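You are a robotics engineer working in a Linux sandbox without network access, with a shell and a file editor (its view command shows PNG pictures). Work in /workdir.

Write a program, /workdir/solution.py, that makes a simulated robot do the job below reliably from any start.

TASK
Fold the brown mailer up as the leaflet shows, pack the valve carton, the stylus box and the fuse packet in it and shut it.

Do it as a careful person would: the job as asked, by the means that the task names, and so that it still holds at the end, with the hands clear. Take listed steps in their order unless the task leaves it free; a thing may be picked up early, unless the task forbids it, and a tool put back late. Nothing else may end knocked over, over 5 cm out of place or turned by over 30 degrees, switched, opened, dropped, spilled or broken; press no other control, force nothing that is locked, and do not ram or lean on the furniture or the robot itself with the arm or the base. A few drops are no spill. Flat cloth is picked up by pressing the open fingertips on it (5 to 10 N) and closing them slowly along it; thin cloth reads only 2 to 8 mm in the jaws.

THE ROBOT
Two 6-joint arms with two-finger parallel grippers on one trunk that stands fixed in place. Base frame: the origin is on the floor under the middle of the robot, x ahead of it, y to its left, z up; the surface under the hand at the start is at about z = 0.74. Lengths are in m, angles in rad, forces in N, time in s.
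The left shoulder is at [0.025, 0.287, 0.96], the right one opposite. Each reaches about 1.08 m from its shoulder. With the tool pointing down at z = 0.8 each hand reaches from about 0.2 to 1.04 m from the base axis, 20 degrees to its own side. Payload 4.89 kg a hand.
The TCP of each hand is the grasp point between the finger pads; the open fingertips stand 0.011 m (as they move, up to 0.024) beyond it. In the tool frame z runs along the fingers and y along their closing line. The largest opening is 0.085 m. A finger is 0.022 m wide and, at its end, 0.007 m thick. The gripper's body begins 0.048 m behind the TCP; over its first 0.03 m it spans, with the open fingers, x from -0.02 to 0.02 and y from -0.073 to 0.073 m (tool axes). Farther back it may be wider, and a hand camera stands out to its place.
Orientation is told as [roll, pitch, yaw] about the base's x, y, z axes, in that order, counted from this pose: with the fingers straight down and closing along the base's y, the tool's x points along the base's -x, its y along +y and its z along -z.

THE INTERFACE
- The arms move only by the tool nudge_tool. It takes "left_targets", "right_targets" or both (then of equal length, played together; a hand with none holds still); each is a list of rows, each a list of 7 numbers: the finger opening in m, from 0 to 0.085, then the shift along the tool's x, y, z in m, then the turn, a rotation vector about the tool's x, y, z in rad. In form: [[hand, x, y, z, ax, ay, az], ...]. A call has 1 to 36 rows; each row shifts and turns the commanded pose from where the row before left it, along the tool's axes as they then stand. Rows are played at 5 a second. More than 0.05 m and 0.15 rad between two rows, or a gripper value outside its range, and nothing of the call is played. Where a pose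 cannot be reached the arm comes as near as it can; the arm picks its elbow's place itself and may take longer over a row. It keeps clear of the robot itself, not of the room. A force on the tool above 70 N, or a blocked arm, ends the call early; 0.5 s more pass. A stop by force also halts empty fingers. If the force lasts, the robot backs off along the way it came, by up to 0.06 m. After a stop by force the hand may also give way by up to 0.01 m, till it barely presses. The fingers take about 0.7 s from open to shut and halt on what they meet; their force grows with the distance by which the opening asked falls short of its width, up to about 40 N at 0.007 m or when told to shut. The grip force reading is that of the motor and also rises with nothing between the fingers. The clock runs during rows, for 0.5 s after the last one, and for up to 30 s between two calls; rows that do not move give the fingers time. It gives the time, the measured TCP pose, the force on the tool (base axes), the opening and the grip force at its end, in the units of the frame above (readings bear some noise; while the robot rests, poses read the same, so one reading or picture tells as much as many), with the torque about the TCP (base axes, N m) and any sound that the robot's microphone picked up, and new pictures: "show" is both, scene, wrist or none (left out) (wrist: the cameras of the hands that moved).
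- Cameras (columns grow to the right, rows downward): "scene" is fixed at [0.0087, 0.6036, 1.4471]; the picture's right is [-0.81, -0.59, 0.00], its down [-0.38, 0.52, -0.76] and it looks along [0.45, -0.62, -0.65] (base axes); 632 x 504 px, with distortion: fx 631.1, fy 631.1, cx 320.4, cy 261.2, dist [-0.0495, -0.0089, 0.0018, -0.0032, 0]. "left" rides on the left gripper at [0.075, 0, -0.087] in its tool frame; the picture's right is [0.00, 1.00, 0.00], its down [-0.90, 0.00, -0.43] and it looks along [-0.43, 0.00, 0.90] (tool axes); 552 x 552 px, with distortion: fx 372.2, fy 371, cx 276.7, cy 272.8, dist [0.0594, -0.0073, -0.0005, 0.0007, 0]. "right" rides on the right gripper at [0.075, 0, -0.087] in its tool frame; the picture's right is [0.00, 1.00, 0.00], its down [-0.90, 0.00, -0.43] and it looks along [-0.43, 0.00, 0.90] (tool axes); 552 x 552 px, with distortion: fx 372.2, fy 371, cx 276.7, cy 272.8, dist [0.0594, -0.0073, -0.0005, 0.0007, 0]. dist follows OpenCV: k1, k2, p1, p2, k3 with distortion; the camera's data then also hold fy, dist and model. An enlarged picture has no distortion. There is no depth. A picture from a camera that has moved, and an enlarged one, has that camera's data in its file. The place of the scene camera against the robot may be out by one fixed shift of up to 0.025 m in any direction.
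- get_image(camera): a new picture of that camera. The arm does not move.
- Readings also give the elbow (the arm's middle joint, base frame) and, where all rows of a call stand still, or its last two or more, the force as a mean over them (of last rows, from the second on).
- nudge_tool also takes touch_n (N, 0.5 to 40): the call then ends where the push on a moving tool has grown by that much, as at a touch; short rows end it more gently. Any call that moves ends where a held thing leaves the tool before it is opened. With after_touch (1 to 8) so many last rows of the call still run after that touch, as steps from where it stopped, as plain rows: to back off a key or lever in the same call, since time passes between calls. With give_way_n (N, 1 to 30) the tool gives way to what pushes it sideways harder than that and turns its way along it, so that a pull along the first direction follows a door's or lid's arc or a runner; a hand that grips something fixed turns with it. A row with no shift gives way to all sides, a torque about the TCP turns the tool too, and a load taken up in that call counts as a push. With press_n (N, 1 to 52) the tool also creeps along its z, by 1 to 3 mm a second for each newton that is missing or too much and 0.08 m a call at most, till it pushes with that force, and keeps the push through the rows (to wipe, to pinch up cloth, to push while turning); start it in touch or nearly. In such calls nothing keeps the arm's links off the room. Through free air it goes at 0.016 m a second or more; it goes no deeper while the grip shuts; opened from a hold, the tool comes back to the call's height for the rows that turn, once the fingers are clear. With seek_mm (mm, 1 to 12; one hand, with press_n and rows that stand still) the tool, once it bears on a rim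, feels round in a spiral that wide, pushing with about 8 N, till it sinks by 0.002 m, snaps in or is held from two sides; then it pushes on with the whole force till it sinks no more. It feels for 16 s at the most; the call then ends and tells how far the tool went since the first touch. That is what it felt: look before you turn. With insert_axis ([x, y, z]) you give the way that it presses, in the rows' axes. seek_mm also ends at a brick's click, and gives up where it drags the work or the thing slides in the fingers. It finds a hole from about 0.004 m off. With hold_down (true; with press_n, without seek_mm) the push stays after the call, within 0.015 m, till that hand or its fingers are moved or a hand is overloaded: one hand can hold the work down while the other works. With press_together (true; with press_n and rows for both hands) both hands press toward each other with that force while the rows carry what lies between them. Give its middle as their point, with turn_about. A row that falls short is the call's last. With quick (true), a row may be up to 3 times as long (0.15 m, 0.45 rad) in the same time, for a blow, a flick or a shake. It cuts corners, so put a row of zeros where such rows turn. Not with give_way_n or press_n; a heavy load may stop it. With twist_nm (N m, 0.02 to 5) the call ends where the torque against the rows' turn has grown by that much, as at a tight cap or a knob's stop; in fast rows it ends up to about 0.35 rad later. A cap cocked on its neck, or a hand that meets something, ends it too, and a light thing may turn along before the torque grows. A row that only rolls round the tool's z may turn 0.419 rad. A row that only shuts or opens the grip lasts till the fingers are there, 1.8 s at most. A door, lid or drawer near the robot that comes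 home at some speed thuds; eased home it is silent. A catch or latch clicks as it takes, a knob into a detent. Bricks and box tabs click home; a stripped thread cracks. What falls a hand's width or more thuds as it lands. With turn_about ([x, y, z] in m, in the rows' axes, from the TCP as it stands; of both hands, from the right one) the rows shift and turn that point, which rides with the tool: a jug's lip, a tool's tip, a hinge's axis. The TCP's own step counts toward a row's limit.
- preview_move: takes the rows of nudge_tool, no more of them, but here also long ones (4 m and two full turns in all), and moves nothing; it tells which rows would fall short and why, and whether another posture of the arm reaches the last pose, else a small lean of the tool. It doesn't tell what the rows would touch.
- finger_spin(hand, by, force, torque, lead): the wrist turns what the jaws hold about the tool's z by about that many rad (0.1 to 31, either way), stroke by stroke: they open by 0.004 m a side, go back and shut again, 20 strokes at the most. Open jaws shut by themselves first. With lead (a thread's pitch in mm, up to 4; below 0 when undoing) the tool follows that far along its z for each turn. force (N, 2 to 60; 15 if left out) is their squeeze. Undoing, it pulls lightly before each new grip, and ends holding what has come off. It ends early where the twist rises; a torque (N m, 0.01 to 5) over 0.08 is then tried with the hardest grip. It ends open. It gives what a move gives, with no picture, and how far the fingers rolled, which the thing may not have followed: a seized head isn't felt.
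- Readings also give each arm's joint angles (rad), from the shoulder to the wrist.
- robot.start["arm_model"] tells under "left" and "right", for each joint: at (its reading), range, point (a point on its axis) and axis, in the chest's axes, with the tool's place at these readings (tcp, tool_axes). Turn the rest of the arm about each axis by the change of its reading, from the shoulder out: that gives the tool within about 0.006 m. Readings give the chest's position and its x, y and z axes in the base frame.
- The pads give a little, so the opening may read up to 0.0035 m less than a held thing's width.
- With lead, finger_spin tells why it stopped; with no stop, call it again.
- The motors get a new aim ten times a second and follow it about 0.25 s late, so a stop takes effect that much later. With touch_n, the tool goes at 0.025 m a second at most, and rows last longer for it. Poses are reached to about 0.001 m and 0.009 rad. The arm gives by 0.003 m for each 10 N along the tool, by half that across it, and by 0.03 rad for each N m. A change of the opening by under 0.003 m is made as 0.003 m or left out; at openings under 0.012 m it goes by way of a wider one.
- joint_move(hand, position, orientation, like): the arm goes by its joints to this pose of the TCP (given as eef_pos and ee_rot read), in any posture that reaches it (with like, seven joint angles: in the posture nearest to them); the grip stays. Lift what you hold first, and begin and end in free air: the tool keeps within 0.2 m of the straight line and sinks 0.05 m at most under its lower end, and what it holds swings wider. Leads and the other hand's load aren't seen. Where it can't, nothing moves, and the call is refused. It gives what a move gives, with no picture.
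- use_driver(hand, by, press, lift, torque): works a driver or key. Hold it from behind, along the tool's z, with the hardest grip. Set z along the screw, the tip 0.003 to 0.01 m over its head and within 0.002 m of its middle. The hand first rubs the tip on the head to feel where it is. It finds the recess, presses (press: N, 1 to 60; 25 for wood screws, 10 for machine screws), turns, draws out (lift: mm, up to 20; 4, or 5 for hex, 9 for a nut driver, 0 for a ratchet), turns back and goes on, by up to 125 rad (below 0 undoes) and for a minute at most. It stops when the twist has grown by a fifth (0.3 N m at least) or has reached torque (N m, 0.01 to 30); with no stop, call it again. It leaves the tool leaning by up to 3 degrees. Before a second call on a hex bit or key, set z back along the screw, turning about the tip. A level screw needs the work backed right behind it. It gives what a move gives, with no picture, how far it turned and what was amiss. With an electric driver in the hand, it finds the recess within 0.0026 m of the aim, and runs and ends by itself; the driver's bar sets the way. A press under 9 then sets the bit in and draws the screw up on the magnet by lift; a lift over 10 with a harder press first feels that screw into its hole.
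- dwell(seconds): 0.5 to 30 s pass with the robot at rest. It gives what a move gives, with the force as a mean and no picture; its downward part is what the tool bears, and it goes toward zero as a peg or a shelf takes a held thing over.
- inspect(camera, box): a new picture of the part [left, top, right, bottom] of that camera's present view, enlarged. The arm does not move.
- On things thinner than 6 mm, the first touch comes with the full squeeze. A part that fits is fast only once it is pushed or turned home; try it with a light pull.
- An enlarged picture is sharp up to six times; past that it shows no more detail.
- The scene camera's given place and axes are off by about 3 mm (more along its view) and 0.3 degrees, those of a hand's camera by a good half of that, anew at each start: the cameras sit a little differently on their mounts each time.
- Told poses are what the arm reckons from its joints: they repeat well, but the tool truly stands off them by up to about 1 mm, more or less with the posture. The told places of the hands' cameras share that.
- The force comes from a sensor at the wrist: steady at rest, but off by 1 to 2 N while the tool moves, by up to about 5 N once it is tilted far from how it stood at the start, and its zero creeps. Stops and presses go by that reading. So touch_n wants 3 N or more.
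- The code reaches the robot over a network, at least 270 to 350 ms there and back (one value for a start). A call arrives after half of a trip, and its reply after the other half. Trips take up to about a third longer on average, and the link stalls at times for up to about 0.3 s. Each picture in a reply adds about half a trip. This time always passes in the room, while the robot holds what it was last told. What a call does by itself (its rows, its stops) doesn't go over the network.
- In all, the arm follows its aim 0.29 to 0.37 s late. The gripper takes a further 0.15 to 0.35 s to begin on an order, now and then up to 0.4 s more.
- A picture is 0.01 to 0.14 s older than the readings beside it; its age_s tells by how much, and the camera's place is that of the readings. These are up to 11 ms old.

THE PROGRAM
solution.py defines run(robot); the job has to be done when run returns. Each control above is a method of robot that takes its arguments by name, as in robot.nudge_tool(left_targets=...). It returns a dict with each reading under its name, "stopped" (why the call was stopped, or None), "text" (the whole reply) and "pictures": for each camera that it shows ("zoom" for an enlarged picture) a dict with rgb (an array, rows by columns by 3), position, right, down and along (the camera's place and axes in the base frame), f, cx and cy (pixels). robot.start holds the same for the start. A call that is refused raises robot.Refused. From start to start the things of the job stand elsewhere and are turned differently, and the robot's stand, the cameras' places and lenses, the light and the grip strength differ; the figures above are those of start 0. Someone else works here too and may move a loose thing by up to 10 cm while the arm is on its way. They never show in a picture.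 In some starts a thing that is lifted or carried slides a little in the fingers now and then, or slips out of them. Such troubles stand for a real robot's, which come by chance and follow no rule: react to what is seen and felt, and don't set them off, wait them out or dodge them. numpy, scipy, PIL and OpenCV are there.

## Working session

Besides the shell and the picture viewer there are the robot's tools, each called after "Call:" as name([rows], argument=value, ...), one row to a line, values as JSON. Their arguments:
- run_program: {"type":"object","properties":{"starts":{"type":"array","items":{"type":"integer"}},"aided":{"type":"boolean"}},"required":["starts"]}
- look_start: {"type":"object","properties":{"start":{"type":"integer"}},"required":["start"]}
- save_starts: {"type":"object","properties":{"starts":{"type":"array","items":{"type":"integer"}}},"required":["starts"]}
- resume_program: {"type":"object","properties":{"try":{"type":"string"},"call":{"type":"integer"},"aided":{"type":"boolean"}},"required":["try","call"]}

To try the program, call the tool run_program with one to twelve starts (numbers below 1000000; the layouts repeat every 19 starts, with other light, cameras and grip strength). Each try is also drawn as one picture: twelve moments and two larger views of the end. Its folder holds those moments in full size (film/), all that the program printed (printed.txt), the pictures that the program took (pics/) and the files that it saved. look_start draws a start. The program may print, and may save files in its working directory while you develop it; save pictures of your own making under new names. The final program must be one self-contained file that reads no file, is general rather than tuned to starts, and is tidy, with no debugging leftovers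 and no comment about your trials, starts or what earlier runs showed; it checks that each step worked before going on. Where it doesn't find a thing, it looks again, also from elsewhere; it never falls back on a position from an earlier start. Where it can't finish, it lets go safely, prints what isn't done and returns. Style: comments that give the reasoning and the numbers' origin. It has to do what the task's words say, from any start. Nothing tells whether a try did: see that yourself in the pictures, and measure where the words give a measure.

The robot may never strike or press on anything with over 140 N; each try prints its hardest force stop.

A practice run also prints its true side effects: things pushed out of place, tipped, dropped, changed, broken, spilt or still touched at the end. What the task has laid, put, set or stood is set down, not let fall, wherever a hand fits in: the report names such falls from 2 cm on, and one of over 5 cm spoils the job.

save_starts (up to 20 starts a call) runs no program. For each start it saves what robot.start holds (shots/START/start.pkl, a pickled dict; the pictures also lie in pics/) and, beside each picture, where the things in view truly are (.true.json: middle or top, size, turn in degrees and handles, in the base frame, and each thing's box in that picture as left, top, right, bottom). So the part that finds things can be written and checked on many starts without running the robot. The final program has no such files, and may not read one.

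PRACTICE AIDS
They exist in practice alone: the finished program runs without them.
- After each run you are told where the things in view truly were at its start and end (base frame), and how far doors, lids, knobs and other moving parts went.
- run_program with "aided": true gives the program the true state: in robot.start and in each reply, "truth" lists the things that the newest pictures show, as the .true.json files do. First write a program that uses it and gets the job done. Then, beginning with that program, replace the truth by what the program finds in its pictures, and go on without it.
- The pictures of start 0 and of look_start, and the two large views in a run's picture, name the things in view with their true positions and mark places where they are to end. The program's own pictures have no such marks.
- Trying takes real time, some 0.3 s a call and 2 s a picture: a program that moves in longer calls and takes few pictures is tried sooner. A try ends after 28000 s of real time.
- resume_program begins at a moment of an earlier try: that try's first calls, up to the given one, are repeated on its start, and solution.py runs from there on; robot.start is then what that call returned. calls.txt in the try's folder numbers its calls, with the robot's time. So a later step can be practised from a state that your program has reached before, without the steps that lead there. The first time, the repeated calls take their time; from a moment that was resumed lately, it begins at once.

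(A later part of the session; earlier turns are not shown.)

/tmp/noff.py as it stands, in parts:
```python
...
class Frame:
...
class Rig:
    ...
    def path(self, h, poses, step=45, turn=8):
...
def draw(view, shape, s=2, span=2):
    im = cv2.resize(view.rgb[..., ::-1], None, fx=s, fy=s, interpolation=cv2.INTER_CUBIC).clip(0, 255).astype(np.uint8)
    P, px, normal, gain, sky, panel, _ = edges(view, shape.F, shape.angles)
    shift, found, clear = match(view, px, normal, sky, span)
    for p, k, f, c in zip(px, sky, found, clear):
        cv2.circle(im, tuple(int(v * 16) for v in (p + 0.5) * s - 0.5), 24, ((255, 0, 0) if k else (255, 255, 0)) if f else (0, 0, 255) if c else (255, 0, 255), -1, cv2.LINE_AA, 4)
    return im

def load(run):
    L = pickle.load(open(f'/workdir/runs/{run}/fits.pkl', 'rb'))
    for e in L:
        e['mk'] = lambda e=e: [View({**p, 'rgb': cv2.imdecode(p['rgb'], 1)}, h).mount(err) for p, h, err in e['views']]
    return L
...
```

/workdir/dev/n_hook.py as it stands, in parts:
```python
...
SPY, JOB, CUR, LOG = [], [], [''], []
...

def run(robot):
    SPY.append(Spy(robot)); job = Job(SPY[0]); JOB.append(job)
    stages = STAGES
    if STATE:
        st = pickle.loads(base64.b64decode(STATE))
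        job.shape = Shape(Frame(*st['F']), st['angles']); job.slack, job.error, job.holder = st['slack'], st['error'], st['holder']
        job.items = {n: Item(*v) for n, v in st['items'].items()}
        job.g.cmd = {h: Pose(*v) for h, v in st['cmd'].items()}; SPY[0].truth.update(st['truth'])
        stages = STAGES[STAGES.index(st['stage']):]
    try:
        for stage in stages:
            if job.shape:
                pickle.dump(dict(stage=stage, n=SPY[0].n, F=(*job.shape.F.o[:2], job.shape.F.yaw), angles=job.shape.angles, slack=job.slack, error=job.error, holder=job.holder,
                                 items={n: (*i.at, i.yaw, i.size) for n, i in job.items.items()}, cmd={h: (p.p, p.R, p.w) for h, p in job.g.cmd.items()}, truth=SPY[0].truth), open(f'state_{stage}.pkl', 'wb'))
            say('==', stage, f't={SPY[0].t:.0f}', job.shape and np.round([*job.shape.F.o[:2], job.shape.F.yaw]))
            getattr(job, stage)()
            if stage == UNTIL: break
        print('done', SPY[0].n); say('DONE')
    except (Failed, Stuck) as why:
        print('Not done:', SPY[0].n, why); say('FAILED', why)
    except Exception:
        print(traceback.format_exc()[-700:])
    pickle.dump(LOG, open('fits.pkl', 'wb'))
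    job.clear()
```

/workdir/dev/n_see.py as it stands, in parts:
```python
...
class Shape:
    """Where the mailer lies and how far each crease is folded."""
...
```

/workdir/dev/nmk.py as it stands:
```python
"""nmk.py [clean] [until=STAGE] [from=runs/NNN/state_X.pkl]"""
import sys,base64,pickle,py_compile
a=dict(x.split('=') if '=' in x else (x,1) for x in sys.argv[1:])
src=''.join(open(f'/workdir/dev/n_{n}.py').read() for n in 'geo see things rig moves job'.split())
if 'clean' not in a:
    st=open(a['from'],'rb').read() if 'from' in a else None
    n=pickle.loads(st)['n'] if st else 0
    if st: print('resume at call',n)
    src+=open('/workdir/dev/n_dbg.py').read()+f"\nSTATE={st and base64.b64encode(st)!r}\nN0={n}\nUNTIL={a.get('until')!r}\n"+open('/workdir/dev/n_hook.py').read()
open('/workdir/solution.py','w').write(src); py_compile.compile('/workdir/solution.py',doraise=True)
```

Call:
run_program(starts=[20,4,7,19], aided=true)

```text
start 20: the program ran to its end; ended at 1011 s after 292 calls; force stops 0; side effects: none; picture: runs/052_start20/film.png
truly, at the start (base frame, m): brown mailer middle [0.532, -0.033, 0.741], turned 54.0 degrees; valve carton middle [0.517, 0.278, 0.752], turned -11.0 degrees; brown mailer inside top [0.528, -0.031, 0.743], turned 54.0 degrees; stylus box middle [0.543, -0.278, 0.749], turned -18.0 degrees; fuse packet middle [0.673, -0.171, 0.748], turned 22.0 degrees; brown mailer left front ear middle [0.533, -0.166, 0.741], turned to -0.0 degrees (shut 90.0, open 0.0); brown mailer right inner wall middle [0.638, 0.114, 0.741], turned to -0.0 degrees (shut 90.0, open 0.0); brown mailer right wall top middle [0.62, 0.088, 0.741], turned to -0.0 degrees (shut 90.0, open 0.0); brown mailer right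 back ear middle [0.531, 0.1, 0.741], turned to 0.0 degrees (shut 90.0, open 0.0); brown mailer left inner wall middle [0.425, -0.18, 0.741], turned to -0.0 degrees (shut 90.0, open 0.0); brown mailer left wall top middle [0.444, -0.154, 0.741], turned to -0.0 degrees (shut 90.0, open 0.0); brown mailer right outer wall middle [0.601, 0.062, 0.741], turned to -0.0 degrees (shut 90.0, open 0.0); brown mailer right lid wing middle [0.46, 0.14, 0.741], turned to 0.0 degrees (shut 90.0, open 0.0); brown mailer left outer wall middle [0.463, -0.128, 0.741], turned to -0.0 degrees (shut 90.0, open 0.0); brown mailer front wall middle [0.596, -0.08, 0.741], turned to 0.0 degrees (shut 90.0, open 0.0); brown mailer right front ear middle [0.659, 0.007, 0.741], turned to -0.0 degrees (shut 90.0, open 0.0)
truly, at the end (base frame, m): brown mailer middle [0.483, 0.011, 0.741], turned -87.0 degrees; valve carton middle [0.478, 0.113, 0.752], turned 3.0 degrees; brown mailer inside top [0.487, 0.011, 0.743], turned -87.0 degrees; stylus box middle [0.546, -0.39, 0.749], turned 0.0 degrees; fuse packet middle [0.674, -0.391, 0.748], turned 0.0 degrees; brown mailer left lid wing middle [0.53, 0.112, 0.85], turned to 0.0 degrees (shut 90.0, open 0.0); brown mailer right lid wing middle [0.54, -0.084, 0.85], turned to 0.9 degrees (shut 90.0, open 0.0); brown mailer left wall top middle [0.479, 0.096, 0.799], turned to 91.3 degrees (shut 90.0, open 0.0); brown mailer tuck flap middle [0.536, 0.014, 0.925], turned to 0.1 degrees (shut 90.0, open 0.0); brown mailer right wall top middle [0.488, -0.074, 0.799], turned to 94.7 degrees (shut 90.0, open 0.0); brown mailer left outer wall middle [0.479, 0.1, 0.771], turned to 89.5 degrees (shut 90.0, open 0.0); brown mailer left front ear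 middle [0.45, 0.095, 0.769], turned to 89.4 degrees (shut 90.0, open 0.0); brown mailer right front ear middle [0.458, -0.075, 0.769], turned to 89.4 degrees (shut 90.0, open 0.0); brown mailer right outer wall middle [0.488, -0.077, 0.771], turned to 89.5 degrees (shut 90.0, open 0.0); brown mailer lid middle [0.536, 0.014, 0.849], turned to 0.2 degrees (shut 90.0, open 0.0); brown mailer right inner wall middle [0.487, -0.07, 0.771], turned to 84.5 degrees (shut 90.0, open 0.0)
truly, parts that move: brown mailer left front ear turns from 90 (shut) to 0 (open) degrees: -0 at the start, -25.7 to 162.7 on the way, 89.4 at the end; brown mailer right inner wall turns from 90 (shut) to 0 (open) degrees: -0 at the start, -0 to 109.3 on the way, 84.5 at the end; brown mailer right wall top turns from 90 (shut) to 0 (open) degrees: -0 at the start, -0 to 98.3 on the way, 94.7 at the end; brown mailer right back ear turns from 90 (shut) to 0 (open) degrees: 0 at the start, -30.7 to 164.8 on the way, 89.4 at the end; brown mailer left inner wall turns from 90 (shut) to 0 (open) degrees: -0 at the start, -0 to 110.4 on the way, 88 at the end; brown mailer left wall top turns from 90 (shut) to 0 (open) degrees: -0 at the start, -1 to 98.3 on the way, 91.3 at the end; brown mailer right outer wall turns from 90 (shut) to 0 (open) degrees: -0 at the start, -0 to 90.5 on the way, 89.5 at the end; brown mailer right lid wing turns from 90 (shut) to 0 (open) degrees: 0 at the start, 0 to 2 on the way, 0.9 at the end
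Not done: 290 not found: valve carton

start 4: the program ran to its end; ended at 299 s after 95 calls; force stops 0; side effects: none; picture: runs/052_start4/film.png
truly, at the start (base frame, m): brown mailer middle [0.371, -0.028, 0.741], turned -90.0 degrees; valve carton middle [0.309, 0.237, 0.752], turned -150.0 degrees; brown mailer inside top [0.375, -0.028, 0.743], turned -90.0 degrees; stylus box middle [0.472, -0.216, 0.749], turned -80.0 degrees; fuse packet middle [0.468, -0.345, 0.748], turned -43.0 degrees; brown mailer left lid wing middle [0.531, 0.069, 0.741], turned to 0.0 degrees (shut 90.0, open 0.0); brown mailer tuck flap middle [0.605, -0.03, 0.741], turned to -0.0 degrees (shut 90.0, open 0.0); mailer leaflet middle [0.73, -0.148, 0.873], turned -93.0 degrees; brown mailer left back ear middle [0.451, 0.079, 0.741], turned to 0.0 degrees (shut 90.0, open 0.0); brown mailer lid middle [0.53, -0.029, 0.741], turned to -0.0 degrees (shut 90.0, open 0.0); brown mailer back wall middle [0.451, -0.029, 0.741], turned to -0.0 degrees (shut 90.0, open 0.0); brown mailer left inner wall middle [0.372, 0.153, 0.741], turned to -0.0 degrees (shut 90.0, open 0.0); brown mailer left wall top middle [0.372, 0.122, 0.741], turned to -0.0 degrees (shut 90.0, open 0.0); brown mailer left outer wall middle [0.372, 0.09, 0.741], turned to -0.0 degrees (shut 90.0, open 0.0); brown mailer right lid wing middle [0.529, -0.127, 0.741], turned to 0.0 degrees (shut 90.0, open 0.0); brown mailer right back ear middle [0.449, -0.136, 0.741], turned to 0.0 degrees (shut 90.0, open 0.0)
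truly, at the end (base frame, m): brown mailer middle [0.359, -0.002, 0.741], turned -89.0 degrees; valve carton middle [0.394, 0.391, 0.752], turned 180.0 degrees; brown mailer inside top [0.363, -0.002, 0.743], turned -89.0 degrees; stylus box middle [0.581, -0.4, 0.749], turned 0.0 degrees; fuse packet middle [0.467, -0.39, 0.748], turned 0.0 degrees; brown mailer right inner wall middle [0.362, -0.184, 0.742], turned to -0.0 degrees (shut 90.0, open 0.0); brown mailer left inner wall middle [0.356, 0.179, 0.742], turned to 0.0 degrees (shut 90.0, open 0.0); brown mailer right wall top middle [0.362, -0.152, 0.742], turned to -0.0 degrees (shut 90.0, open 0.0); brown mailer right lid wing middle [0.517, -0.098, 0.768], turned to 0.0 degrees (shut 90.0, open 0.0); brown mailer right back ear middle [0.439, -0.108, 0.748], turned to 0.0 degrees (shut 90.0, open 0.0); brown mailer left wall top middle [0.357, 0.148, 0.742], turned to 0.0 degrees (shut 90.0, open 0.0); brown mailer left lid wing middle [0.514, 0.098, 0.768], turned to 0.0 degrees (shut 90.0, open 0.0); brown mailer right outer wall middle [0.361, -0.12, 0.742], turned to 0.2 degrees (shut 90.0, open 0.0); brown mailer left back ear middle [0.436, 0.106, 0.748], turned to 0.0 degrees (shut 90.0, open 0.0); brown mailer left outer wall middle [0.357, 0.115, 0.742], turned to 0.0 degrees (shut 90.0, open 0.0); mailer leaflet middle [0.73, -0.148, 0.873], turned -93.0 degrees
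truly, parts that move: brown mailer left lid wing turns from 90 (shut) to 0 (open) degrees: 0 at the start, 0 to 0 on the way, 0 at the end; brown mailer tuck flap turns from 90 (shut) to 0 (open) degrees: -0 at the start, -0 to 0.1 on the way, 0.1 at the end; brown mailer left back ear turns from 90 (shut) to 0 (open) degrees: 0 at the start, 0 to 0 on the way, 0 at the end; brown mailer lid turns from 90 (shut) to 0 (open) degrees: -0 at the start, -1.8 to -0 on the way, -1 at the end; brown mailer back wall turns from 90 (shut) to 0 (open) degrees: -0 at the start, -0 to 14.5 on the way, 14.5 at the end; brown mailer left inner wall turns from 90 (shut) to 0 (open) degrees: -0 at the start, -0 to -0 on the way, 0 at the end; brown mailer left wall top turns from 90 (shut) to 0 (open) degrees: -0 at the start, -0 to -0 on the way, 0 at the end; brown mailer left outer wall turns from 90 (shut) to 0 (open) degrees: -0 at the start, -0 to 0.1 on the way, 0 at the end
Not done: 91 the lid is not lifted

start 7: the program ran to its end; ended at 1210 s after 344 calls; force stops 0; side effects: none; picture: runs/052_start7/film.png
truly, at the start (base frame, m): brown mailer middle [0.356, 0.047, 0.741], turned -122.0 degrees; valve carton middle [0.324, 0.292, 0.752], turned -158.0 degrees; brown mailer inside top [0.359, 0.045, 0.743], turned -122.0 degrees; stylus box middle [0.499, -0.29, 0.749], turned 136.0 degrees; fuse packet middle [0.588, -0.209, 0.748], turned 90.0 degrees; mailer leaflet middle [0.79, -0.019, 0.873], turned -79.0 degrees; brown mailer left inner wall middle [0.452, 0.201, 0.741], turned to -0.0 degrees (shut 90.0, open 0.0); brown mailer left lid wing middle [0.543, 0.046, 0.741], turned to 0.0 degrees (shut 90.0, open 0.0); brown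 mailer left back ear middle [0.48, 0.097, 0.741], turned to 0.0 degrees (shut 90.0, open 0.0); brown mailer left wall top middle [0.435, 0.175, 0.741], turned to -0.0 degrees (shut 90.0, open 0.0); brown mailer left outer wall middle [0.418, 0.147, 0.741], turned to -0.0 degrees (shut 90.0, open 0.0); brown mailer tuck flap middle [0.555, -0.077, 0.741], turned to -0.0 degrees (shut 90.0, open 0.0); brown mailer left front ear middle [0.346, 0.18, 0.741], turned to -0.0 degrees (shut 90.0, open 0.0); brown mailer lid middle [0.491, -0.037, 0.741], turned to -0.0 degrees (shut 90.0, open 0.0)
truly, at the end (base frame, m): brown mailer left wall top middle [0.474, 0.086, 0.799], turned to 91.8 degrees (shut 90.0, open 0.0); brown mailer right wall top middle [0.477, -0.085, 0.799], turned to 93.5 degrees (shut 90.0, open 0.0); brown mailer left outer wall middle [0.474, 0.089, 0.771], turned to 89.5 degrees (shut 90.0, open 0.0); brown mailer left lid wing middle [0.475, 0.077, 0.776], turned to 91.6 degrees (shut 90.0, open 0.0); brown mailer left inner wall middle [0.474, 0.082, 0.771], turned to 87.5 degrees (shut 90.0, open 0.0); brown mailer right outer wall middle [0.477, -0.088, 0.771], turned to 89.5 degrees (shut 90.0, open 0.0); brown mailer right lid wing middle [0.478, -0.076, 0.776], turned to 91.6 degrees (shut 90.0, open 0.0); brown mailer right inner wall middle [0.477, -0.081, 0.771], turned to 85.7 degrees (shut 90.0, open 0.0); brown mailer lid middle [0.476, 0.0, 0.797], turned to 91.4 degrees (shut 90.0, open 0.0); brown mailer front wall middle [0.424, -0.001, 0.77], turned to 89.3 degrees (shut 90.0, open 0.0); brown mailer tuck flap middle [0.427, -0.001, 0.77], turned to 88.2 degrees (shut 90.0, open 0.0); brown mailer back wall middle [0.526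, 0.001, 0.771], turned to 91.1 degrees (shut 90.0, open 0.0)
truly, parts that move: brown mailer left inner wall turns from 90 (shut) to 0 (open) degrees: -0 at the start, -0 to 106.2 on the way, 87.5 at the end; brown mailer left lid wing turns from 90 (shut) to 0 (open) degrees: 0 at the start, -1.5 to 172 on the way, 91.6 at the end; brown mailer left back ear turns from 90 (shut) to 0 (open) degrees: 0 at the start, -37.4 to 163.9 on the way, 89.5 at the end; brown mailer left wall top turns from 90 (shut) to 0 (open) degrees: -0 at the start, -1.2 to 98.2 on the way, 91.8 at the end; brown mailer left outer wall turns from 90 (shut) to 0 (open) degrees: -0 at the start, -0.2 to 90.5 on the way, 89.5 at the end; brown mailer tuck flap turns from 90 (shut) to 0 (open) degrees: -0 at the start, -1.9 to 110.4 on the way, 88.2 at the end; brown mailer left front ear turns from 90 (shut) to 0 (open) degrees: -0 at the start, -23.7 to 162.5 on the way, 89.4 at the end; brown mailer lid turns from 90 (shut) to 0 (open) degrees: -0 at the start, -9 to 91.4 on the way, 91.4 at the end
done 340

start 19: the program ran to its end; ended at 1235 s after 343 calls; force stops 0; side effects: none; picture: runs/052_start19/film.png
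truly, at the start (base frame, m): brown mailer middle [0.408, -0.084, 0.741], turned -67.0 degrees; valve carton middle [0.557, 0.308, 0.752], turned 30.0 degrees; brown mailer inside top [0.412, -0.082, 0.743], turned -67.0 degrees; stylus box middle [0.65, -0.359, 0.749], turned 80.0 degrees; fuse packet middle [0.344, -0.342, 0.748], turned -169.0 degrees; brown mailer right inner wall middle [0.478, -0.251, 0.741], turned to -0.0 degrees (shut 90.0, open 0.0); brown mailer right wall top middle [0.466, -0.222, 0.741], turned to -0.0 degrees (shut 90.0, open 0.0); brown mailer tuck flap middle [0.625, 0.007, 0.741], turned to -0.0 degrees (shut 90.0, open 0.0); brown mailer left lid wing middle [0.518, 0.068, 0.741], turned to 0.0 degrees (shut 90.0, open 0.0); brown mailer right outer wall middle [0.453, -0.192, 0.741], turned to -0.0 degrees (shut 90.0, open 0.0); brown mailer right back ear middle [0.522, -0.152, 0.741], turned to 0.0 degrees (shut 90.0, open 0.0); brown mailer lid middle [0.555, -0.022, 0.741], turned to -0.0 degrees (shut 90.0, open 0.0); brown mailer right lid wing middle [0.593, -0.113, 0.741], turned to 0.0 degrees (shut 90.0, open 0.0); brown mailer right front ear middle [0.376, -0.213, 0.741], turned to -0.0 degrees (shut 90.0, open 0.0); brown mailer left back ear middle [0.44, 0.046, 0.741], turned to 0.0 degrees (shut 90.0, open 0.0); mailer leaflet middle [0.842, -0.139, 0.873], turned -75.0 degrees
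truly, at the end (base frame, m): brown mailer left wall top middle [0.469, 0.086, 0.799], turned to 93.6 degrees (shut 90.0, open 0.0); brown mailer right wall top middle [0.479, -0.084, 0.799], turned to 94.1 degrees (shut 90.0, open 0.0); brown mailer left outer wall middle [0.469, 0.09, 0.771], turned to 89.5 degrees (shut 90.0, open 0.0); brown mailer left lid wing middle [0.471, 0.078, 0.776], turned to 91.9 degrees (shut 90.0, open 0.0); brown mailer left inner wall middle [0.469, 0.083, 0.771], turned to 85.7 degrees (shut 90.0, open 0.0); brown mailer right outer wall middle [0.479, -0.087, 0.771], turned to 89.5 degrees (shut 90.0, open 0.0); brown mailer right lid wing middle [0.479, -0.075, 0.776], turned to 92.7 degrees (shut 90.0, open 0.0); brown mailer right inner wall middle [0.479, -0.08, 0.771], turned to 85.1 degrees (shut 90.0, open 0.0); brown mailer lid middle [0.475, 0.001, 0.797], turned to 91.4 degrees (shut 90.0, open 0.0); brown mailer front wall middle [0.422, -0.002, 0.77], turned to 89.3 degrees (shut 90.0, open 0.0); brown mailer tuck flap middle [0.425, -0.001, 0.77], turned to 88.2 degrees (shut 90.0, open 0.0); brown mailer back wall middle [0.525, 0.004, 0.771], turned to 91.1 degrees (shut 90.0, open 0.0)
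truly, parts that move: brown mailer right inner wall turns from 90 (shut) to 0 (open) degrees: -0 at the start, -0 to 100.2 on the way, 85.1 at the end; brown mailer right wall top turns from 90 (shut) to 0 (open) degrees: -0 at the start, -0 to 98.3 on the way, 94.1 at the end; brown mailer tuck flap turns from 90 (shut) to 0 (open) degrees: -0 at the start, -2.7 to 112.1 on the way, 88.2 at the end; brown mailer left lid wing turns from 90 (shut) to 0 (open) degrees: 0 at the start, -1.4 to 172 on the way, 91.9 at the end; brown mailer right outer wall turns from 90 (shut) to 0 (open) degrees: -0 at the start, -0 to 90.5 on the way, 89.5 at the end; brown mailer right back ear turns from 90 (shut) to 0 (open) degrees: 0 at the start, -27.8 to 166.8 on the way, 89.5 at the end; brown mailer lid turns from 90 (shut) to 0 (open) degrees: -0 at the start, -9.9 to 91.4 on the way, 91.4 at the end; brown mailer right lid wing turns from 90 (shut) to 0 (open) degrees: 0 at the start, 0 to 172 on the way, 92.7 at the end
done 339
```

```bash
cd /workdir; python dev/sum.py runs/052_*; tail -22 runs/052_start4/log.txt | cut -c1-200; tail -12 runs/052_start20/log.txt | cut -c1-200
```

```text
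## runs/052_start19
   [339] DONE
|0 drag mv1,2,2 |59 417 -1 -88 lift:b=23(25) swin:b=68(68) bend:b=89(88) |94 drag |103 464 1 -89 pr5.7 pris:f=24(23) bend:f=89(88) mv-0,6,1 |136 fold:Rfe=-5(-12)/Rbe=98(96) fold:Rfe=91(87) fold:Lbe=99(96) fold:Lfe=98(94) |175 bend:b=89(89) bend:f=92(88) lift:Lout=34(36) click se60.9 seat:Lout=85(90) lift:Rout=34 click se60.9 seat:Rout=78(90) |249 475 0 -87  valve -29 4 -29,6,15 ,1,0   valve -54 4 -55,6,15 ,1,0   stylu 26 0 27,-0,12 ,1,0   stylu 48 0 50,-0,12 ,-1,0   fuse -5 3 -6,2,11 ,1,0  |300 fold:tuck=58(55) fold:Rw=94(93) fold:Lw=97(92) pres:lid=119(91)
  err {'l': [1.6, -0.8, -0.3], 'r': [-0.7, 1.5, 0.1]} miss 0.24
## runs/052_start20
   [264] CARRY stopped in row 7 (left hand): the held thing left the tool; the commanded pose is now the measured one
   [273]   spot valve (array([479., 111.]), 3, (72, 24, 24), np.float64(2.0)) ([0.478, 0.108, 0.752], 3.0, 0)
   [281]   spot valve None ([0.478, 0.113, 0.752], 3.0, 0)
   [282]   spot valve None ([0.478, 0.113, 0.752], 3.0, 0)
   [285]   spot valve None ([0.478, 0.113, 0.752], 3.0, 0)
   [287]   spot valve None ([0.478, 0.113, 0.752], 3.0, 0)
   [290]   spot valve None ([0.478, 0.113, 0.752], 3.0, 0)
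   [290] FAILED not found: valve carton
|0 drag mv-0,3,1 drag mv21,20,33 drag mv2,1,1 |73 476 -2 -89 lift:b=24(25) swin:b=67(67) bend:b=89(89) |107 |109 475 -2 -88 pr6.4 pris:f=23(22) bend:f=88(88) mv-0,6,1 |142 fold:Rbe=98(95) fold:Rfe=90(88) fold:Lbe=98(93) fold:Lfe=96(91)/Lbe=97(93) |180 bend:b=89(89) bend:f=91(88) lift:Lout=33(36) click se60.9 seat:Lout=83(90) lift:Rout=35 click se60.5 seat:Rout=88(90) |255 485 -1 -87  valve None -113,-0,12 ,0,0   valve None -109,-1,12 ,0,0 
  err {'l': [0.8, 0.4, 0.0], 'r': [-1.7, 0.9, -0.1]} miss 0.38
## runs/052_start4
   [3]   spot valve None ([0.309, 0.237, 0.752], -150.0, 0)
   [5]   spot valve None ([0.309, 0.237, 0.752], -150.0, 0)
   [15]             r err -1.0,-3.4,+0.3 950/520 UNSOUND
   [15]             r err -1.0,-3.4,+0.3 950/520 UNSOUND
   [91] FAILED the lid is not lifted
|0 drag mv3,1,-0 |68 356 -3 -90 lift:b=9(8) lift:b=4(8) lift:b=13(14)
  err {'l': [-0.1, 0.1, -0.1], 'r': [0.9, -2.2, 0.1]} miss 0.55
## runs/052_start7
   [340] DONE
|0 drag mv1,-1,-2 |59 394 -1 -92 lift:b=25(25) swin:b=67(67) bend:b=90(90) |94 drag |103 462 -1 -91 pr7.0 pris:f=22(21) bend:f=89(88) mv-0,4,1 |136 fold:Rbe=94(91) fold:Rfe=92(88) fold:Lbe=97(93) fold:Lfe=97(92) |176 bend:b=91(90) bend:f=83(88) lift:Lout=34(36) click se60.8 seat:Lout=78(90) lift:Rout=33(36) click se61.2 seat:Rout=77(90) |250 470 -2 -90  valve -27 1 -24,3,15 ,0,0   valve -56 2 -54,4,15 ,1,0   stylu 22 3 20,5,12 ,0,0   stylu 50 2 49,5,12 ,-1,0   fuse -3 4 -5,6,11 ,0,0  |301 fold:tuck=56(54) fold:Rw=94(92) fold:Lw=95(92) pres:lid=122(91)
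  err {'l': [-1.0, 0.2, -0.1], 'r': [1.4, -0.8, 0.0]} miss 0.26
[0] == prepare t=0 None
[3]   spot valve None ([0.309, 0.237, 0.752], -150.0, 0)
[5]   spot valve None ([0.309, 0.237, 0.752], -150.0, 0)
[15]             r err -1.0,-3.4,+0.3 950/520 UNSOUND
[22] -           l err -0.1,+0.1,-0.1 1342/100
[61] -           r err +0.4,-2.3,+0.2 317/9
[68] drag        r err +0.7,-2.1,+0.1 318/8 moved 3,1,-0
[68] == raise_back t=209 [356.  -3. -90.]
[69] -           r err +0.9,-2.3,+0.1 318/8
[71] -           r err +0.9,-2.3,+0.1 243/15
[75] land        r err +0.8,-2.1,+0.0 253/10
[81] lift_lid    r err +1.0,-2.1,+0.1 234/31 b=9(8)
[86] lift_lid    r err +1.1,-2.0,+0.2 233/31 b=4(8) lid=5(-1)
[91] lift_lid    r err +0.9,-2.2,+0.1 217/25 b=13(14) Rbe=-5(0)
[91] FAILED the lid is not lifted
[264] CARRY stopped in row 7 (left hand): the held thing left the tool; the commanded pose is now the measured one
[267] -           l err +1.8,+0.4,-0.1 293/46 Rtop=90(95) moved 4,-1,0
[267]   packed valve None (array([-113.,   -0.,   12.]), 0, 0)
[269] -           r err -2.7,+1.4,-0.1 259/55 Rtop=90(95) Rin=90(84) moved -5,1,-0
[269]   packed valve None (array([-109.,   -1.,   12.]), 0, 0)
[273]   spot valve (array([479., 111.]), 3, (72, 24, 24), np.float64(2.0)) ([0.478, 0.108, 0.752], 3.0, 0)
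[281]   spot valve None ([0.478, 0.113, 0.752], 3.0, 0)
[282]   spot valve None ([0.478, 0.113, 0.752], 3.0, 0)
[285]   spot valve None ([0.478, 0.113, 0.752], 3.0, 0)
[287]   spot valve None ([0.478, 0.113, 0.752], 3.0, 0)
[290]   spot valve None ([0.478, 0.113, 0.752], 3.0, 0)
[290] FAILED not found: valve carton
```

```bash
cd /workdir; grep -n "^\[2[5-9]" runs/052_start20/trace.txt | cut -c1-70 | head -40; ls runs/052_start20 runs/052_start20/pics | tail -30; grep -n "^ *2[67][0-9]" runs/052_start20/calls.txt | cut -c1-160 | head -24
```

```text
22:[25] - r [-282 -218   43] F[0 0 1] w35  |-0.3,-0.8,+0.1
23:[26] - r [-282 -219   28] F[0 0 2] w35  |-0.3,-0.8,+0.1
24:[27] - r [-282 -218   28] F[0 0 0] w56  |-0.3,-0.8,+0.1
25:[28] - r [-282 -218   58] F[0 0 0] w56  |-0.3,-0.8,+0.1
26:[29] - r [-271  -81  320] F[ 1 -1  0] w56  |-0.2,-0.8,+0.1
239:[250] seat r [85 -8 96] F[0 0 1] w0 Lbe=89 Lfe=89 Lin=86 Lout=90 L
240:[251] seat r [85 -7 85] F[-1 -2 18] w0 Lbe=89 Lfe=89 Lin=86 Lout=9
241:[252] seat r [ 85  -8 135] F[0 1 0] w0 Lbe=89 Lfe=89 Lin=86 Lout=9
242:[253] seat r [154 -21 357] F[-1  1  0] w85 Lbe=89 Lfe=89 Lin=86 Lo
243:[254] - l [-25  -3  38] F[-1  0  0] w0 Lbe=89 Lfe=89 Lin=86 Lout=9
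244:[255] - l [-25  -3 154] F[-1  0  0] w0 Lbe=89 Lfe=89 Lin=86 Lout=9
245:[256] - r [297 -60 310] F[-1  0  0] w85 Lbe=89 Lfe=89 Lin=86 Lout=
246:[257] - l [-24  -3 284] F[ 0  0 -1] w0 Lfe=89 Lin=86 Lout=90 Ltop=
247:[258] - l [-389   42  182] F[0 0 0] w85 Lbe=89 Lfe=89 Lin=86 Lout=
248:[259] - l [-388   54   66] F[-1  0  1] w85 Lbe=89 Lfe=89 Lin=86 Lo
249:[260] - l [-388   52   58] F[0 0 1] w50 Lbe=89 Lfe=89 Lin=86 Lout=
250:[261] - l [-388   52   27] F[0 0 1] w50 Lbe=89 Lfe=89 Lin=86 Lout=
251:[262] - l [-388   52   30] F[-1  0  0] w24 Lbe=89 Lfe=89 Lin=86 Lo
252:[263] - l [-150   -8   60] F[-1  0  0] w24 Lbe=89 Lfe=89 Lin=86 Lo
253:[264] - l [-51   0 101] F[0 0 0] w16 Lbe=89 Lfe=89 Lin=86 Lout=90 
254:[265] - l [-50   0 101] F[-1  0  0] w30 Lbe=89 Lfe=89 Lin=86 Lout=
255:[266] - l [-51  -1 132] F[0 0 0] w30 Lbe=89 Lfe=89 Lin=86 Lout=90 
256:[267] - l [-155   -6  357] F[-1  0  0] w85 Lbe=89 Lfe=89 Lin=86 Lo
257:[268] - l [-308  -28  311] F[0 0 0] w85 Lfe=89 Lin=86 Lout=90 Ltop
258:[269] - r [154 -21 357] F[0 1 0] w85 Lout=90 Ltop=93 Rbe=89 Rfe=89
259:[270] - r [297 -60 311] F[-1  0  1] w85 Lfe=89 Lin=86 Lout=90 Ltop
260:[271] - r [297 -60 311] F[-1  0  1] w85 Lfe=89 Lin=86 Lout=90 Ltop
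261:[272] - l [-303  -30  311] F[0 0 0] w85 Lfe=89 Lin=86 Lout=90 Ltop
262:[273] - l [-51 -10 181] F[0 0 1] w85 Lbe=89 Lfe=89 Lin=86 Lout=90 
263:[274] - l [-112   -3   64] F[0 0 0] w85 Lbe=89 Lfe=89 Lin=86 Lout=
264:[275] - l [-108   -5   56] F[0 0 1] w50 Lbe=89 Lfe=89 Lin=86 Lout=
265:[276] - l [-109   -5   25] F[0 0 1] w50 Lbe=89 Lfe=89 Lin=87 Lout=
266:[277] - l [-109   -5   29] F[0 0 1] w33 Lbe=89 Lfe=89 Lin=88 Lout=
267:[278] - l [-108   -5   29] F[0 0 0] w50 Lbe=89 Lfe=89 Lin=88 Lout=
268:[279] - r [297 -60 311] F[-1  1  0] w85 Lbe=89 Lfe=89 Lin=88 Lout=
269:[280] - l [-108   -5  281] F[-1  0  0] w50 Lbe=89 Lfe=89 Lin=88 Lo
270:[281] - l [-109  -14  181] F[-1  0  1] w85 Lbe=89 Lfe=89 Lin=88 Lo
271:[282] - l [-109  -15  340] F[0 0 0] w85 Lbe=89 Lfe=89 Lin=88 Lout=
272:[283] - l [-109  -14  390] F[-1  0 -1] w85 Lbe=89 Lfe=89 Lin=88 Lo
273:[284] - l [-191  202  391] F[0 0 0] w85 Lbe=89 Lin=88 Lout=90 Ltop
334_left.json
334_left.png
336_left.json
336_left.png
336_right.json
336_right.png
337_left.json
337_left.png
337_right.json
337_right.png
338_left.json
338_left.png
338_right.json
338_right.png
339_left.json
339_left.png
339_right.json
339_right.png
340_left.json
340_left.png
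340_right.json
340_right.png
341_left.json
341_left.png
341_right.json
341_right.png
342_left.json
342_left.png
342_right.json
342_right.png
260:260 926.7 s nudge_tool
261:261 930.9 s nudge_tool
262:262 933.0 s nudge_tool
263:263 936.0 s nudge_tool
264:264 938.1 s nudge_tool
265:265 940.4 s nudge_tool
266:266 942.0 s nudge_tool
267:267 946.2 s nudge_tool
268:268 948.3 s nudge_tool
269:269 950.7 s nudge_tool
270:270 953.0 s nudge_tool
271:271 954.4 s nudge_tool
272:272 955.5 s nudge_tool
273:273 958.5 s nudge_tool
274:274 960.9 s nudge_tool
275:275 962.4 s nudge_tool
276:276 966.6 s nudge_tool
277:277 968.8 s nudge_tool
278:278 970.9 s nudge_tool
279:279 972.2 s nudge_tool
```

View /workdir/runs/052_start20/film.png

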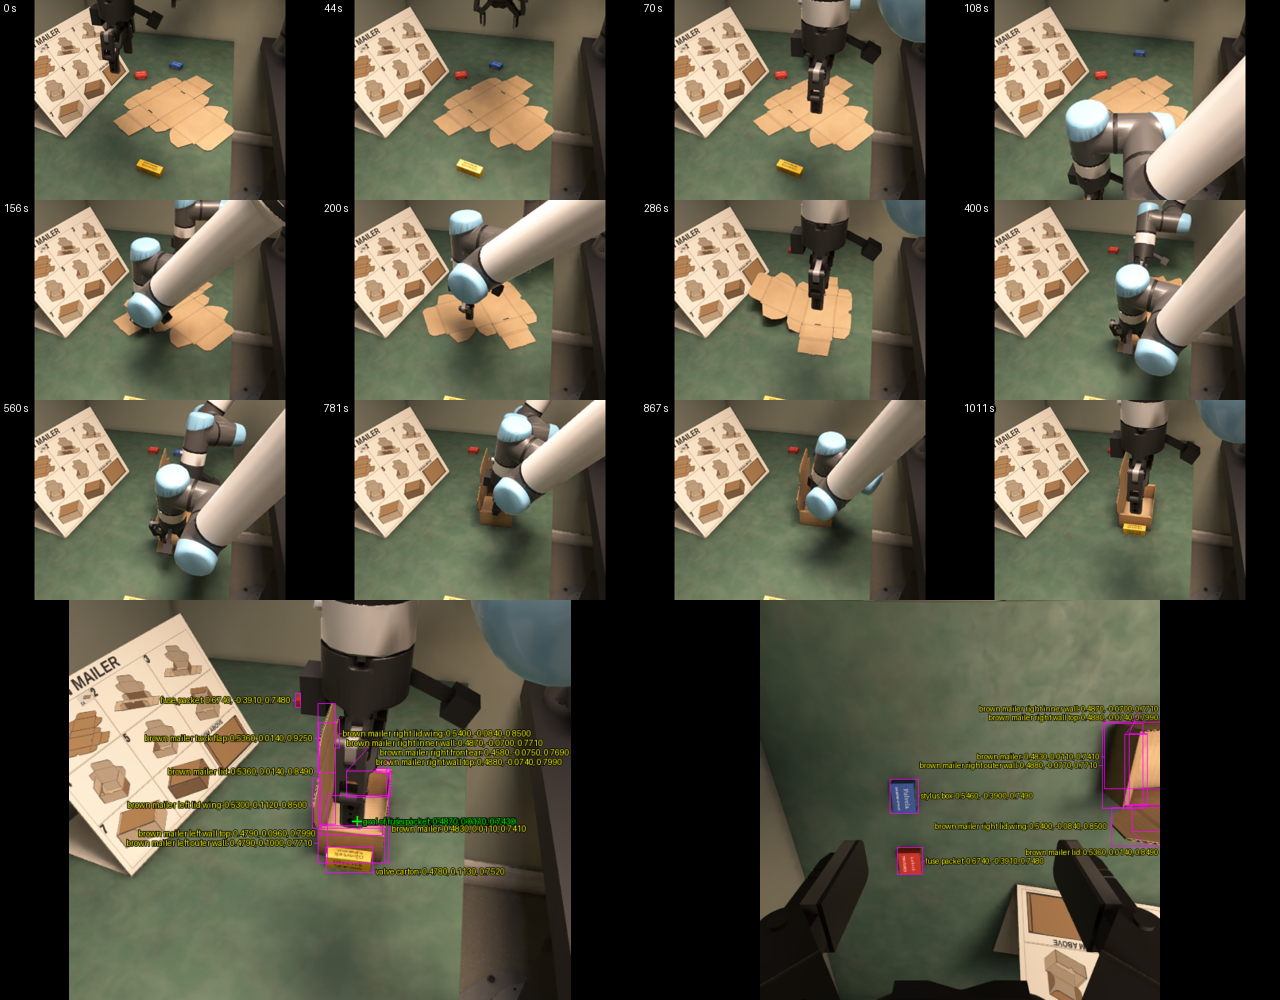

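```bash
cd /workdir; grep -n "^\[\(7[5-9]\|8[0-9]\|9[01]\)\]" runs/052_start4/trace.txt | cut -c1-150; echo; grep "lift_lid\|land " runs/052_start7/trace.txt | head -12 | cut -c1-150;  cat dev/noff.sh; dev/noff.sh <<E
L=load('052_start4')
e=L[0]; vs=e['mk']()
print(len(vs), e['fit'], e['true'][0])
s=Shape(Frame(*e['true'][0]),{})
ims=[cv2.resize(draw(v,s,1,3),(420,420)) for v in vs]
cv2.imwrite('/tmp/a.png',np.vstack([np.hstack(ims[:3]),np.hstack(ims[3:6])]))
E
```

```text
72:[75] land r [152 -15 357] F[-1  0  0] w85  |+0.5,-2.4,+0.0
73:[76] lift_lid r [ 57 222  51] F[0 0 0] w51  |+0.9,-2.1,+0.1
74:[77] lift_lid r [ 57 222  22] F[0 0 0] w51  |+0.9,-2.2,+0.1
75:[78] lift_lid r [ 47 222  22] F[ 5 -2  3] w51  |+0.9,-2.2,+0.1
76:[79] lift_lid r [ 53  92 195] F[-1  0 -1] w50 b=8 lid=-2 |+1.2,-2.8,-0.4
77:[80] lift_lid r [137 185 134] F[-1 -1  0] w50 b=8 lid=-2 |+1.2,-2.9,-0.4
78:[81] lift_lid r [154 -14 356] F[-1 -1 -1] w85 b=8 lid=-2 |+1.2,-2.8,-0.4
79:[82] lift_lid r [ 76 221  44] F[ 0 -1  0] w51 b=8 lid=-2 |+0.8,-2.2,+0.1
80:[83] lift_lid r [ 48 221  44] F[5 0 0] w51 b=8 lid=-2 |+1.0,-2.2,+0.1
81:[84] lift_lid r [ 53  92 196] F[ 0 -1 -1] w51 b=8 |+1.6,-2.1,-0.3
82:[85] lift_lid r [136 184 134] F[0 0 0] w51 b=8 |+1.6,-2.1,-0.3
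83:[86] lift_lid r [154 -15 356] F[-1 -1  0] w85 b=8 |+1.6,-2.1,-0.3
84:[87] lift_lid r [ 77 221  46] F[0 0 0] w51 b=8 |+1.1,-2.0,+0.2
85:[88] lift_lid r [ 48 221  46] F[ 3  0 -1] w51 b=8 |+1.1,-2.1,+0.2
86:[89] lift_lid r [ 53  92 195] F[0 0 0] w51 b=14 |+1.0,-2.2,-0.1
87:[90] lift_lid r [137 185 134] F[-1 -1  0] w51 b=14 |+1.1,-2.2,-0.1
88:[91] lift_lid r [154 -17 356] F[ 0  0 -1] w85 b=14 |+1.0,-2.2,-0.1

[63] land l [11  0 95] F[ 0  0 -1] w50  |+1.5,-0.8,-0.1
[64] land l [12  0 26] F[0 0 0] w50  |+1.5,-0.8,-0.1
[65] land l [13  1 25] F[-2 -3 35] w54  |+1.5,-0.8,-0.1
[66] land r [154  -7 356] F[0 1 0] w85  |+1.4,-0.8,-0.1
[67] lift_lid r [ 57 223  49] F[0 0 0] w50  |+1.4,-0.7,+0.0
[68] lift_lid r [ 57 222  23] F[0 0 1] w50  |+1.3,-0.7,-0.0
[69] lift_lid r [ 46 222  22] F[ 5 -2  2] w51  |+1.4,-0.8,-0.0
[70] lift_lid r [ 54  94 195] F[7 2 0] w51 b=68 lid=9 tuck=-2 |+1.8,-1.5,-0.5
[71] lift_lid r [ 54 137 178] F[0 0 1] w50 b=28 |+1.8,-1.4,-0.5
[72] lift_lid r [136 185 134] F[0 0 1] w50 b=25 |+1.8,-1.4,-0.5
[73] lift_lid r [154  -9 357] F[0 1 1] w85 b=25 |+1.7,-1.5,-0.5
[80] land l [-168    0   94] F[ 0  0 -1] w50 b=25 |+1.3,-0.8,+0.0
#!/bin/bash
cd /workdir; cat dev/n_geo.py dev/n_see.py dev/n_things.py dev/n_rig.py dev/n_moves.py dev/n_job.py dev/n_dbg.py dev/collmm.py - > /tmp/noff.py; python /tmp/noff.py
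6 ((np.float64(367.2500971361583), np.float64(-26.98438792381836), np.float64(-90.23225226448727)), {'front wall': np.float64(0.7472992194627631), 'back wall': np.float64(-0.0494181776980463), 'lid': np.float64(0.2885145300767514), 'tuck flap': np.float64(0.09812835182248597), 'left front ear': np.float64(0.20107868360602582), 'left back ear': np.float64(-0.11324452692480448), 'left outer wall': np.float64(0.3502038320679312), 'left wall top': np.float64(0.12101824236304087), 'left inner wall': np.float64(0.10008151599377985), 'left lid wing': np.float64(-0.4690652787482477), 'right front ear': np.float64(0.08296069182008638), 'right back ear': np.float64(0.23345423528905754), 'right outer wall': np.float64(0.2832507899269334), 'right wall top': np.float64(0.22209902112038127), 'right inner wall': np.float64(0.2120564663571761), 'right lid wing': np.float64(0.12735458921600304)}) (np.float64(370.623320990193), np.float64(-28.025584189098304), np.float64(-90.51717034249954))
```

View /tmp/a.png

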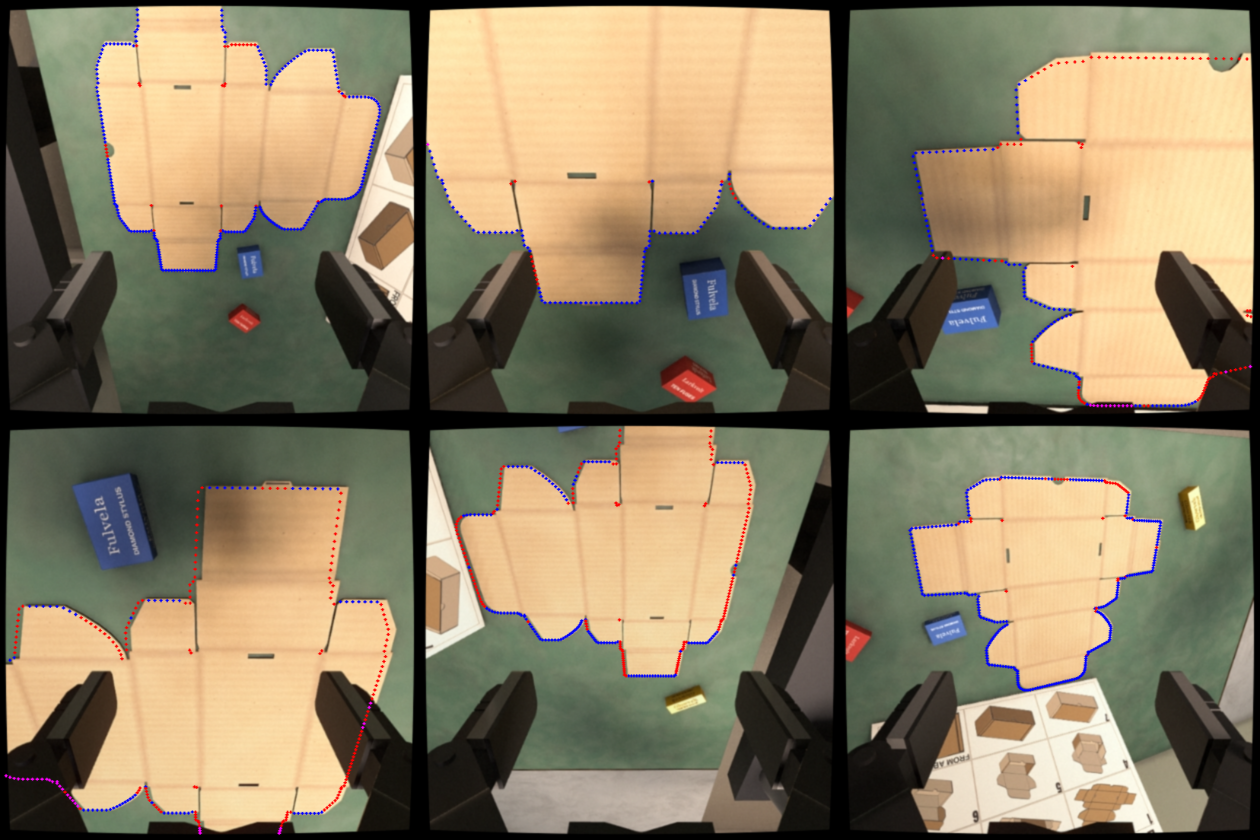

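```bash
cd /workdir; python - <<E
import sys; sys.path.insert(0,'/workdir/dev')
s=open('dev/n_hook.py').read()
if 'STEPWISE' not in s:
    s=s.replace("def run(robot):","""_play = Rig.play
def play(self, paths, *a, **k):
    if CUR[0] in STEPWISE and len(paths) == 1 and not k.get('touch_n') and not k.get('press_n') and k.get('show', 'none') == 'none':
        (h, p), = paths.items()
        for q in p: _play(self, {h: [q]}, *a, **k)
        return False
    return _play(self, paths, *a, **k)
Rig.play = play

def run(robot):""")
    open('dev/n_hook.py','w').write(s)
    m=open('dev/nmk.py').read()
    m=m.replace("UNTIL={a.get('until')!r}\\\\n","UNTIL={a.get('until')!r}\\\\nSTEPWISE={a.get('step','').split(',')!r}\\\\n")
    open('dev/nmk.py','w').write(m)
E
grep STEPWISE dev/nmk.py | cut -c1-250; python dev/nmk.py from=runs/052_start4/state_raise_back.pkl until=raise_back step=lift_lid
```

```text
    src+=open('/workdir/dev/n_dbg.py').read()+f"\nSTATE={st and base64.b64encode(st)!r}\nN0={n}\nUNTIL={a.get('until')!r}\nSTEPWISE={a.get('step','').split(',')!r}\n"+open('/workdir/dev/n_hook.py').read()
resume at call 68
```

Call:
resume_program(try="052_start4", call=68, aided=true)

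```text
start 4: the program ran to its end; ended at 534 s after 143 calls; force stops 1, the hardest at 70 N; side effects: none; picture: runs/053_start4/film.png
truly, at the start (base frame, m): brown mailer middle [0.371, -0.028, 0.741], turned -90.0 degrees; valve carton middle [0.309, 0.237, 0.752], turned -150.0 degrees; brown mailer inside top [0.375, -0.028, 0.743], turned -90.0 degrees; stylus box middle [0.472, -0.216, 0.749], turned -80.0 degrees; fuse packet middle [0.468, -0.345, 0.748], turned -43.0 degrees; brown mailer left lid wing middle [0.531, 0.069, 0.741], turned to 0.0 degrees (shut 90.0, open 0.0); brown mailer tuck flap middle [0.605, -0.03, 0.741], turned to -0.0 degrees (shut 90.0, open 0.0); mailer leaflet middle [0.73, -0.148, 0.873], turned -93.0 degrees; brown mailer left back ear middle [0.451, 0.079, 0.741], turned to 0.0 degrees (shut 90.0, open 0.0); brown mailer lid middle [0.53, -0.029, 0.741], turned to -0.0 degrees (shut 90.0, open 0.0); brown mailer back wall middle [0.451, -0.029, 0.741], turned to -0.0 degrees (shut 90.0, open 0.0); brown mailer left inner wall middle [0.372, 0.153, 0.741], turned to -0.0 degrees (shut 90.0, open 0.0); brown mailer left wall top middle [0.372, 0.122, 0.741], turned to -0.0 degrees (shut 90.0, open 0.0); brown mailer left outer wall middle [0.372, 0.09, 0.741], turned to -0.0 degrees (shut 90.0, open 0.0); brown mailer right lid wing middle [0.529, -0.127, 0.741], turned to 0.0 degrees (shut 90.0, open 0.0); brown mailer right back ear middle [0.449, -0.136, 0.741], turned to 0.0 degrees (shut 90.0, open 0.0)
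truly, at the end (base frame, m): brown mailer middle [0.357, -0.002, 0.742], turned -89.0 degrees; valve carton middle [0.394, 0.391, 0.752], turned 180.0 degrees; brown mailer inside top [0.361, -0.002, 0.743], turned -89.0 degrees; stylus box middle [0.581, -0.4, 0.749], turned 0.0 degrees; fuse packet middle [0.467, -0.39, 0.748], turned 0.0 degrees; brown mailer right lid wing middle [0.412, -0.099, 0.85], turned to 1.3 degrees (shut 90.0, open 0.0); brown mailer left lid wing middle [0.407, 0.097, 0.85], turned to 0.3 degrees (shut 90.0, open 0.0); brown mailer tuck flap middle [0.41, -0.001, 0.925], turned to 0.6 degrees (shut 90.0, open 0.0); brown mailer right inner wall middle [0.362, -0.183, 0.742], turned to -0.0 degrees (shut 90.0, open 0.0); brown mailer right back ear middle [0.419, -0.107, 0.769], turned to -17.4 degrees (shut 90.0, open 0.0); brown mailer left back ear middle [0.413, 0.106, 0.769], turned to -17.4 degrees (shut 90.0, open 0.0); brown mailer left inner wall middle [0.353, 0.179, 0.741], turned to 0.9 degrees (shut 90.0, open 0.0); brown mailer right wall top middle [0.361, -0.152, 0.742], turned to -0.0 degrees (shut 90.0, open 0.0); brown mailer lid middle [0.41, -0.001, 0.849], turned to 0.4 degrees (shut 90.0, open 0.0); brown mailer left wall top middle [0.353, 0.148, 0.742], turned to -1.0 degrees (shut 90.0, open 0.0); brown mailer right outer wall middle [0.36, -0.119, 0.742], turned to 0.1 degrees (shut 90.0, open 0.0)
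truly, parts that move: brown mailer left lid wing turns from 90 (shut) to 0 (open) degrees: 0 at the start, 0 to 0.3 on the way, 0.3 at the end; brown mailer tuck flap turns from 90 (shut) to 0 (open) degrees: -0 at the start, -1.5 to 0.7 on the way, 0.6 at the end; brown mailer left back ear turns from 90 (shut) to 0 (open) degrees: 0 at the start, -34.1 to 0 on the way, -17.4 at the end; brown mailer lid turns from 90 (shut) to 0 (open) degrees: -0 at the start, -0.1 to 11.9 on the way, 0.4 at the end; brown mailer back wall turns from 90 (shut) to 0 (open) degrees: -0 at the start, -0 to 149.6 on the way, 89.3 at the end; brown mailer left inner wall turns from 90 (shut) to 0 (open) degrees: -0 at the start, -0 to 1.3 on the way, 0.9 at the end; brown mailer left wall top turns from 90 (shut) to 0 (open) degrees: -0 at the start, -1.1 to -0 on the way, -1 at the end; brown mailer left outer wall turns from 90 (shut) to 0 (open) degrees: -0 at the start, -0.1 to 0.2 on the way, 0.1 at the end
done 207
```

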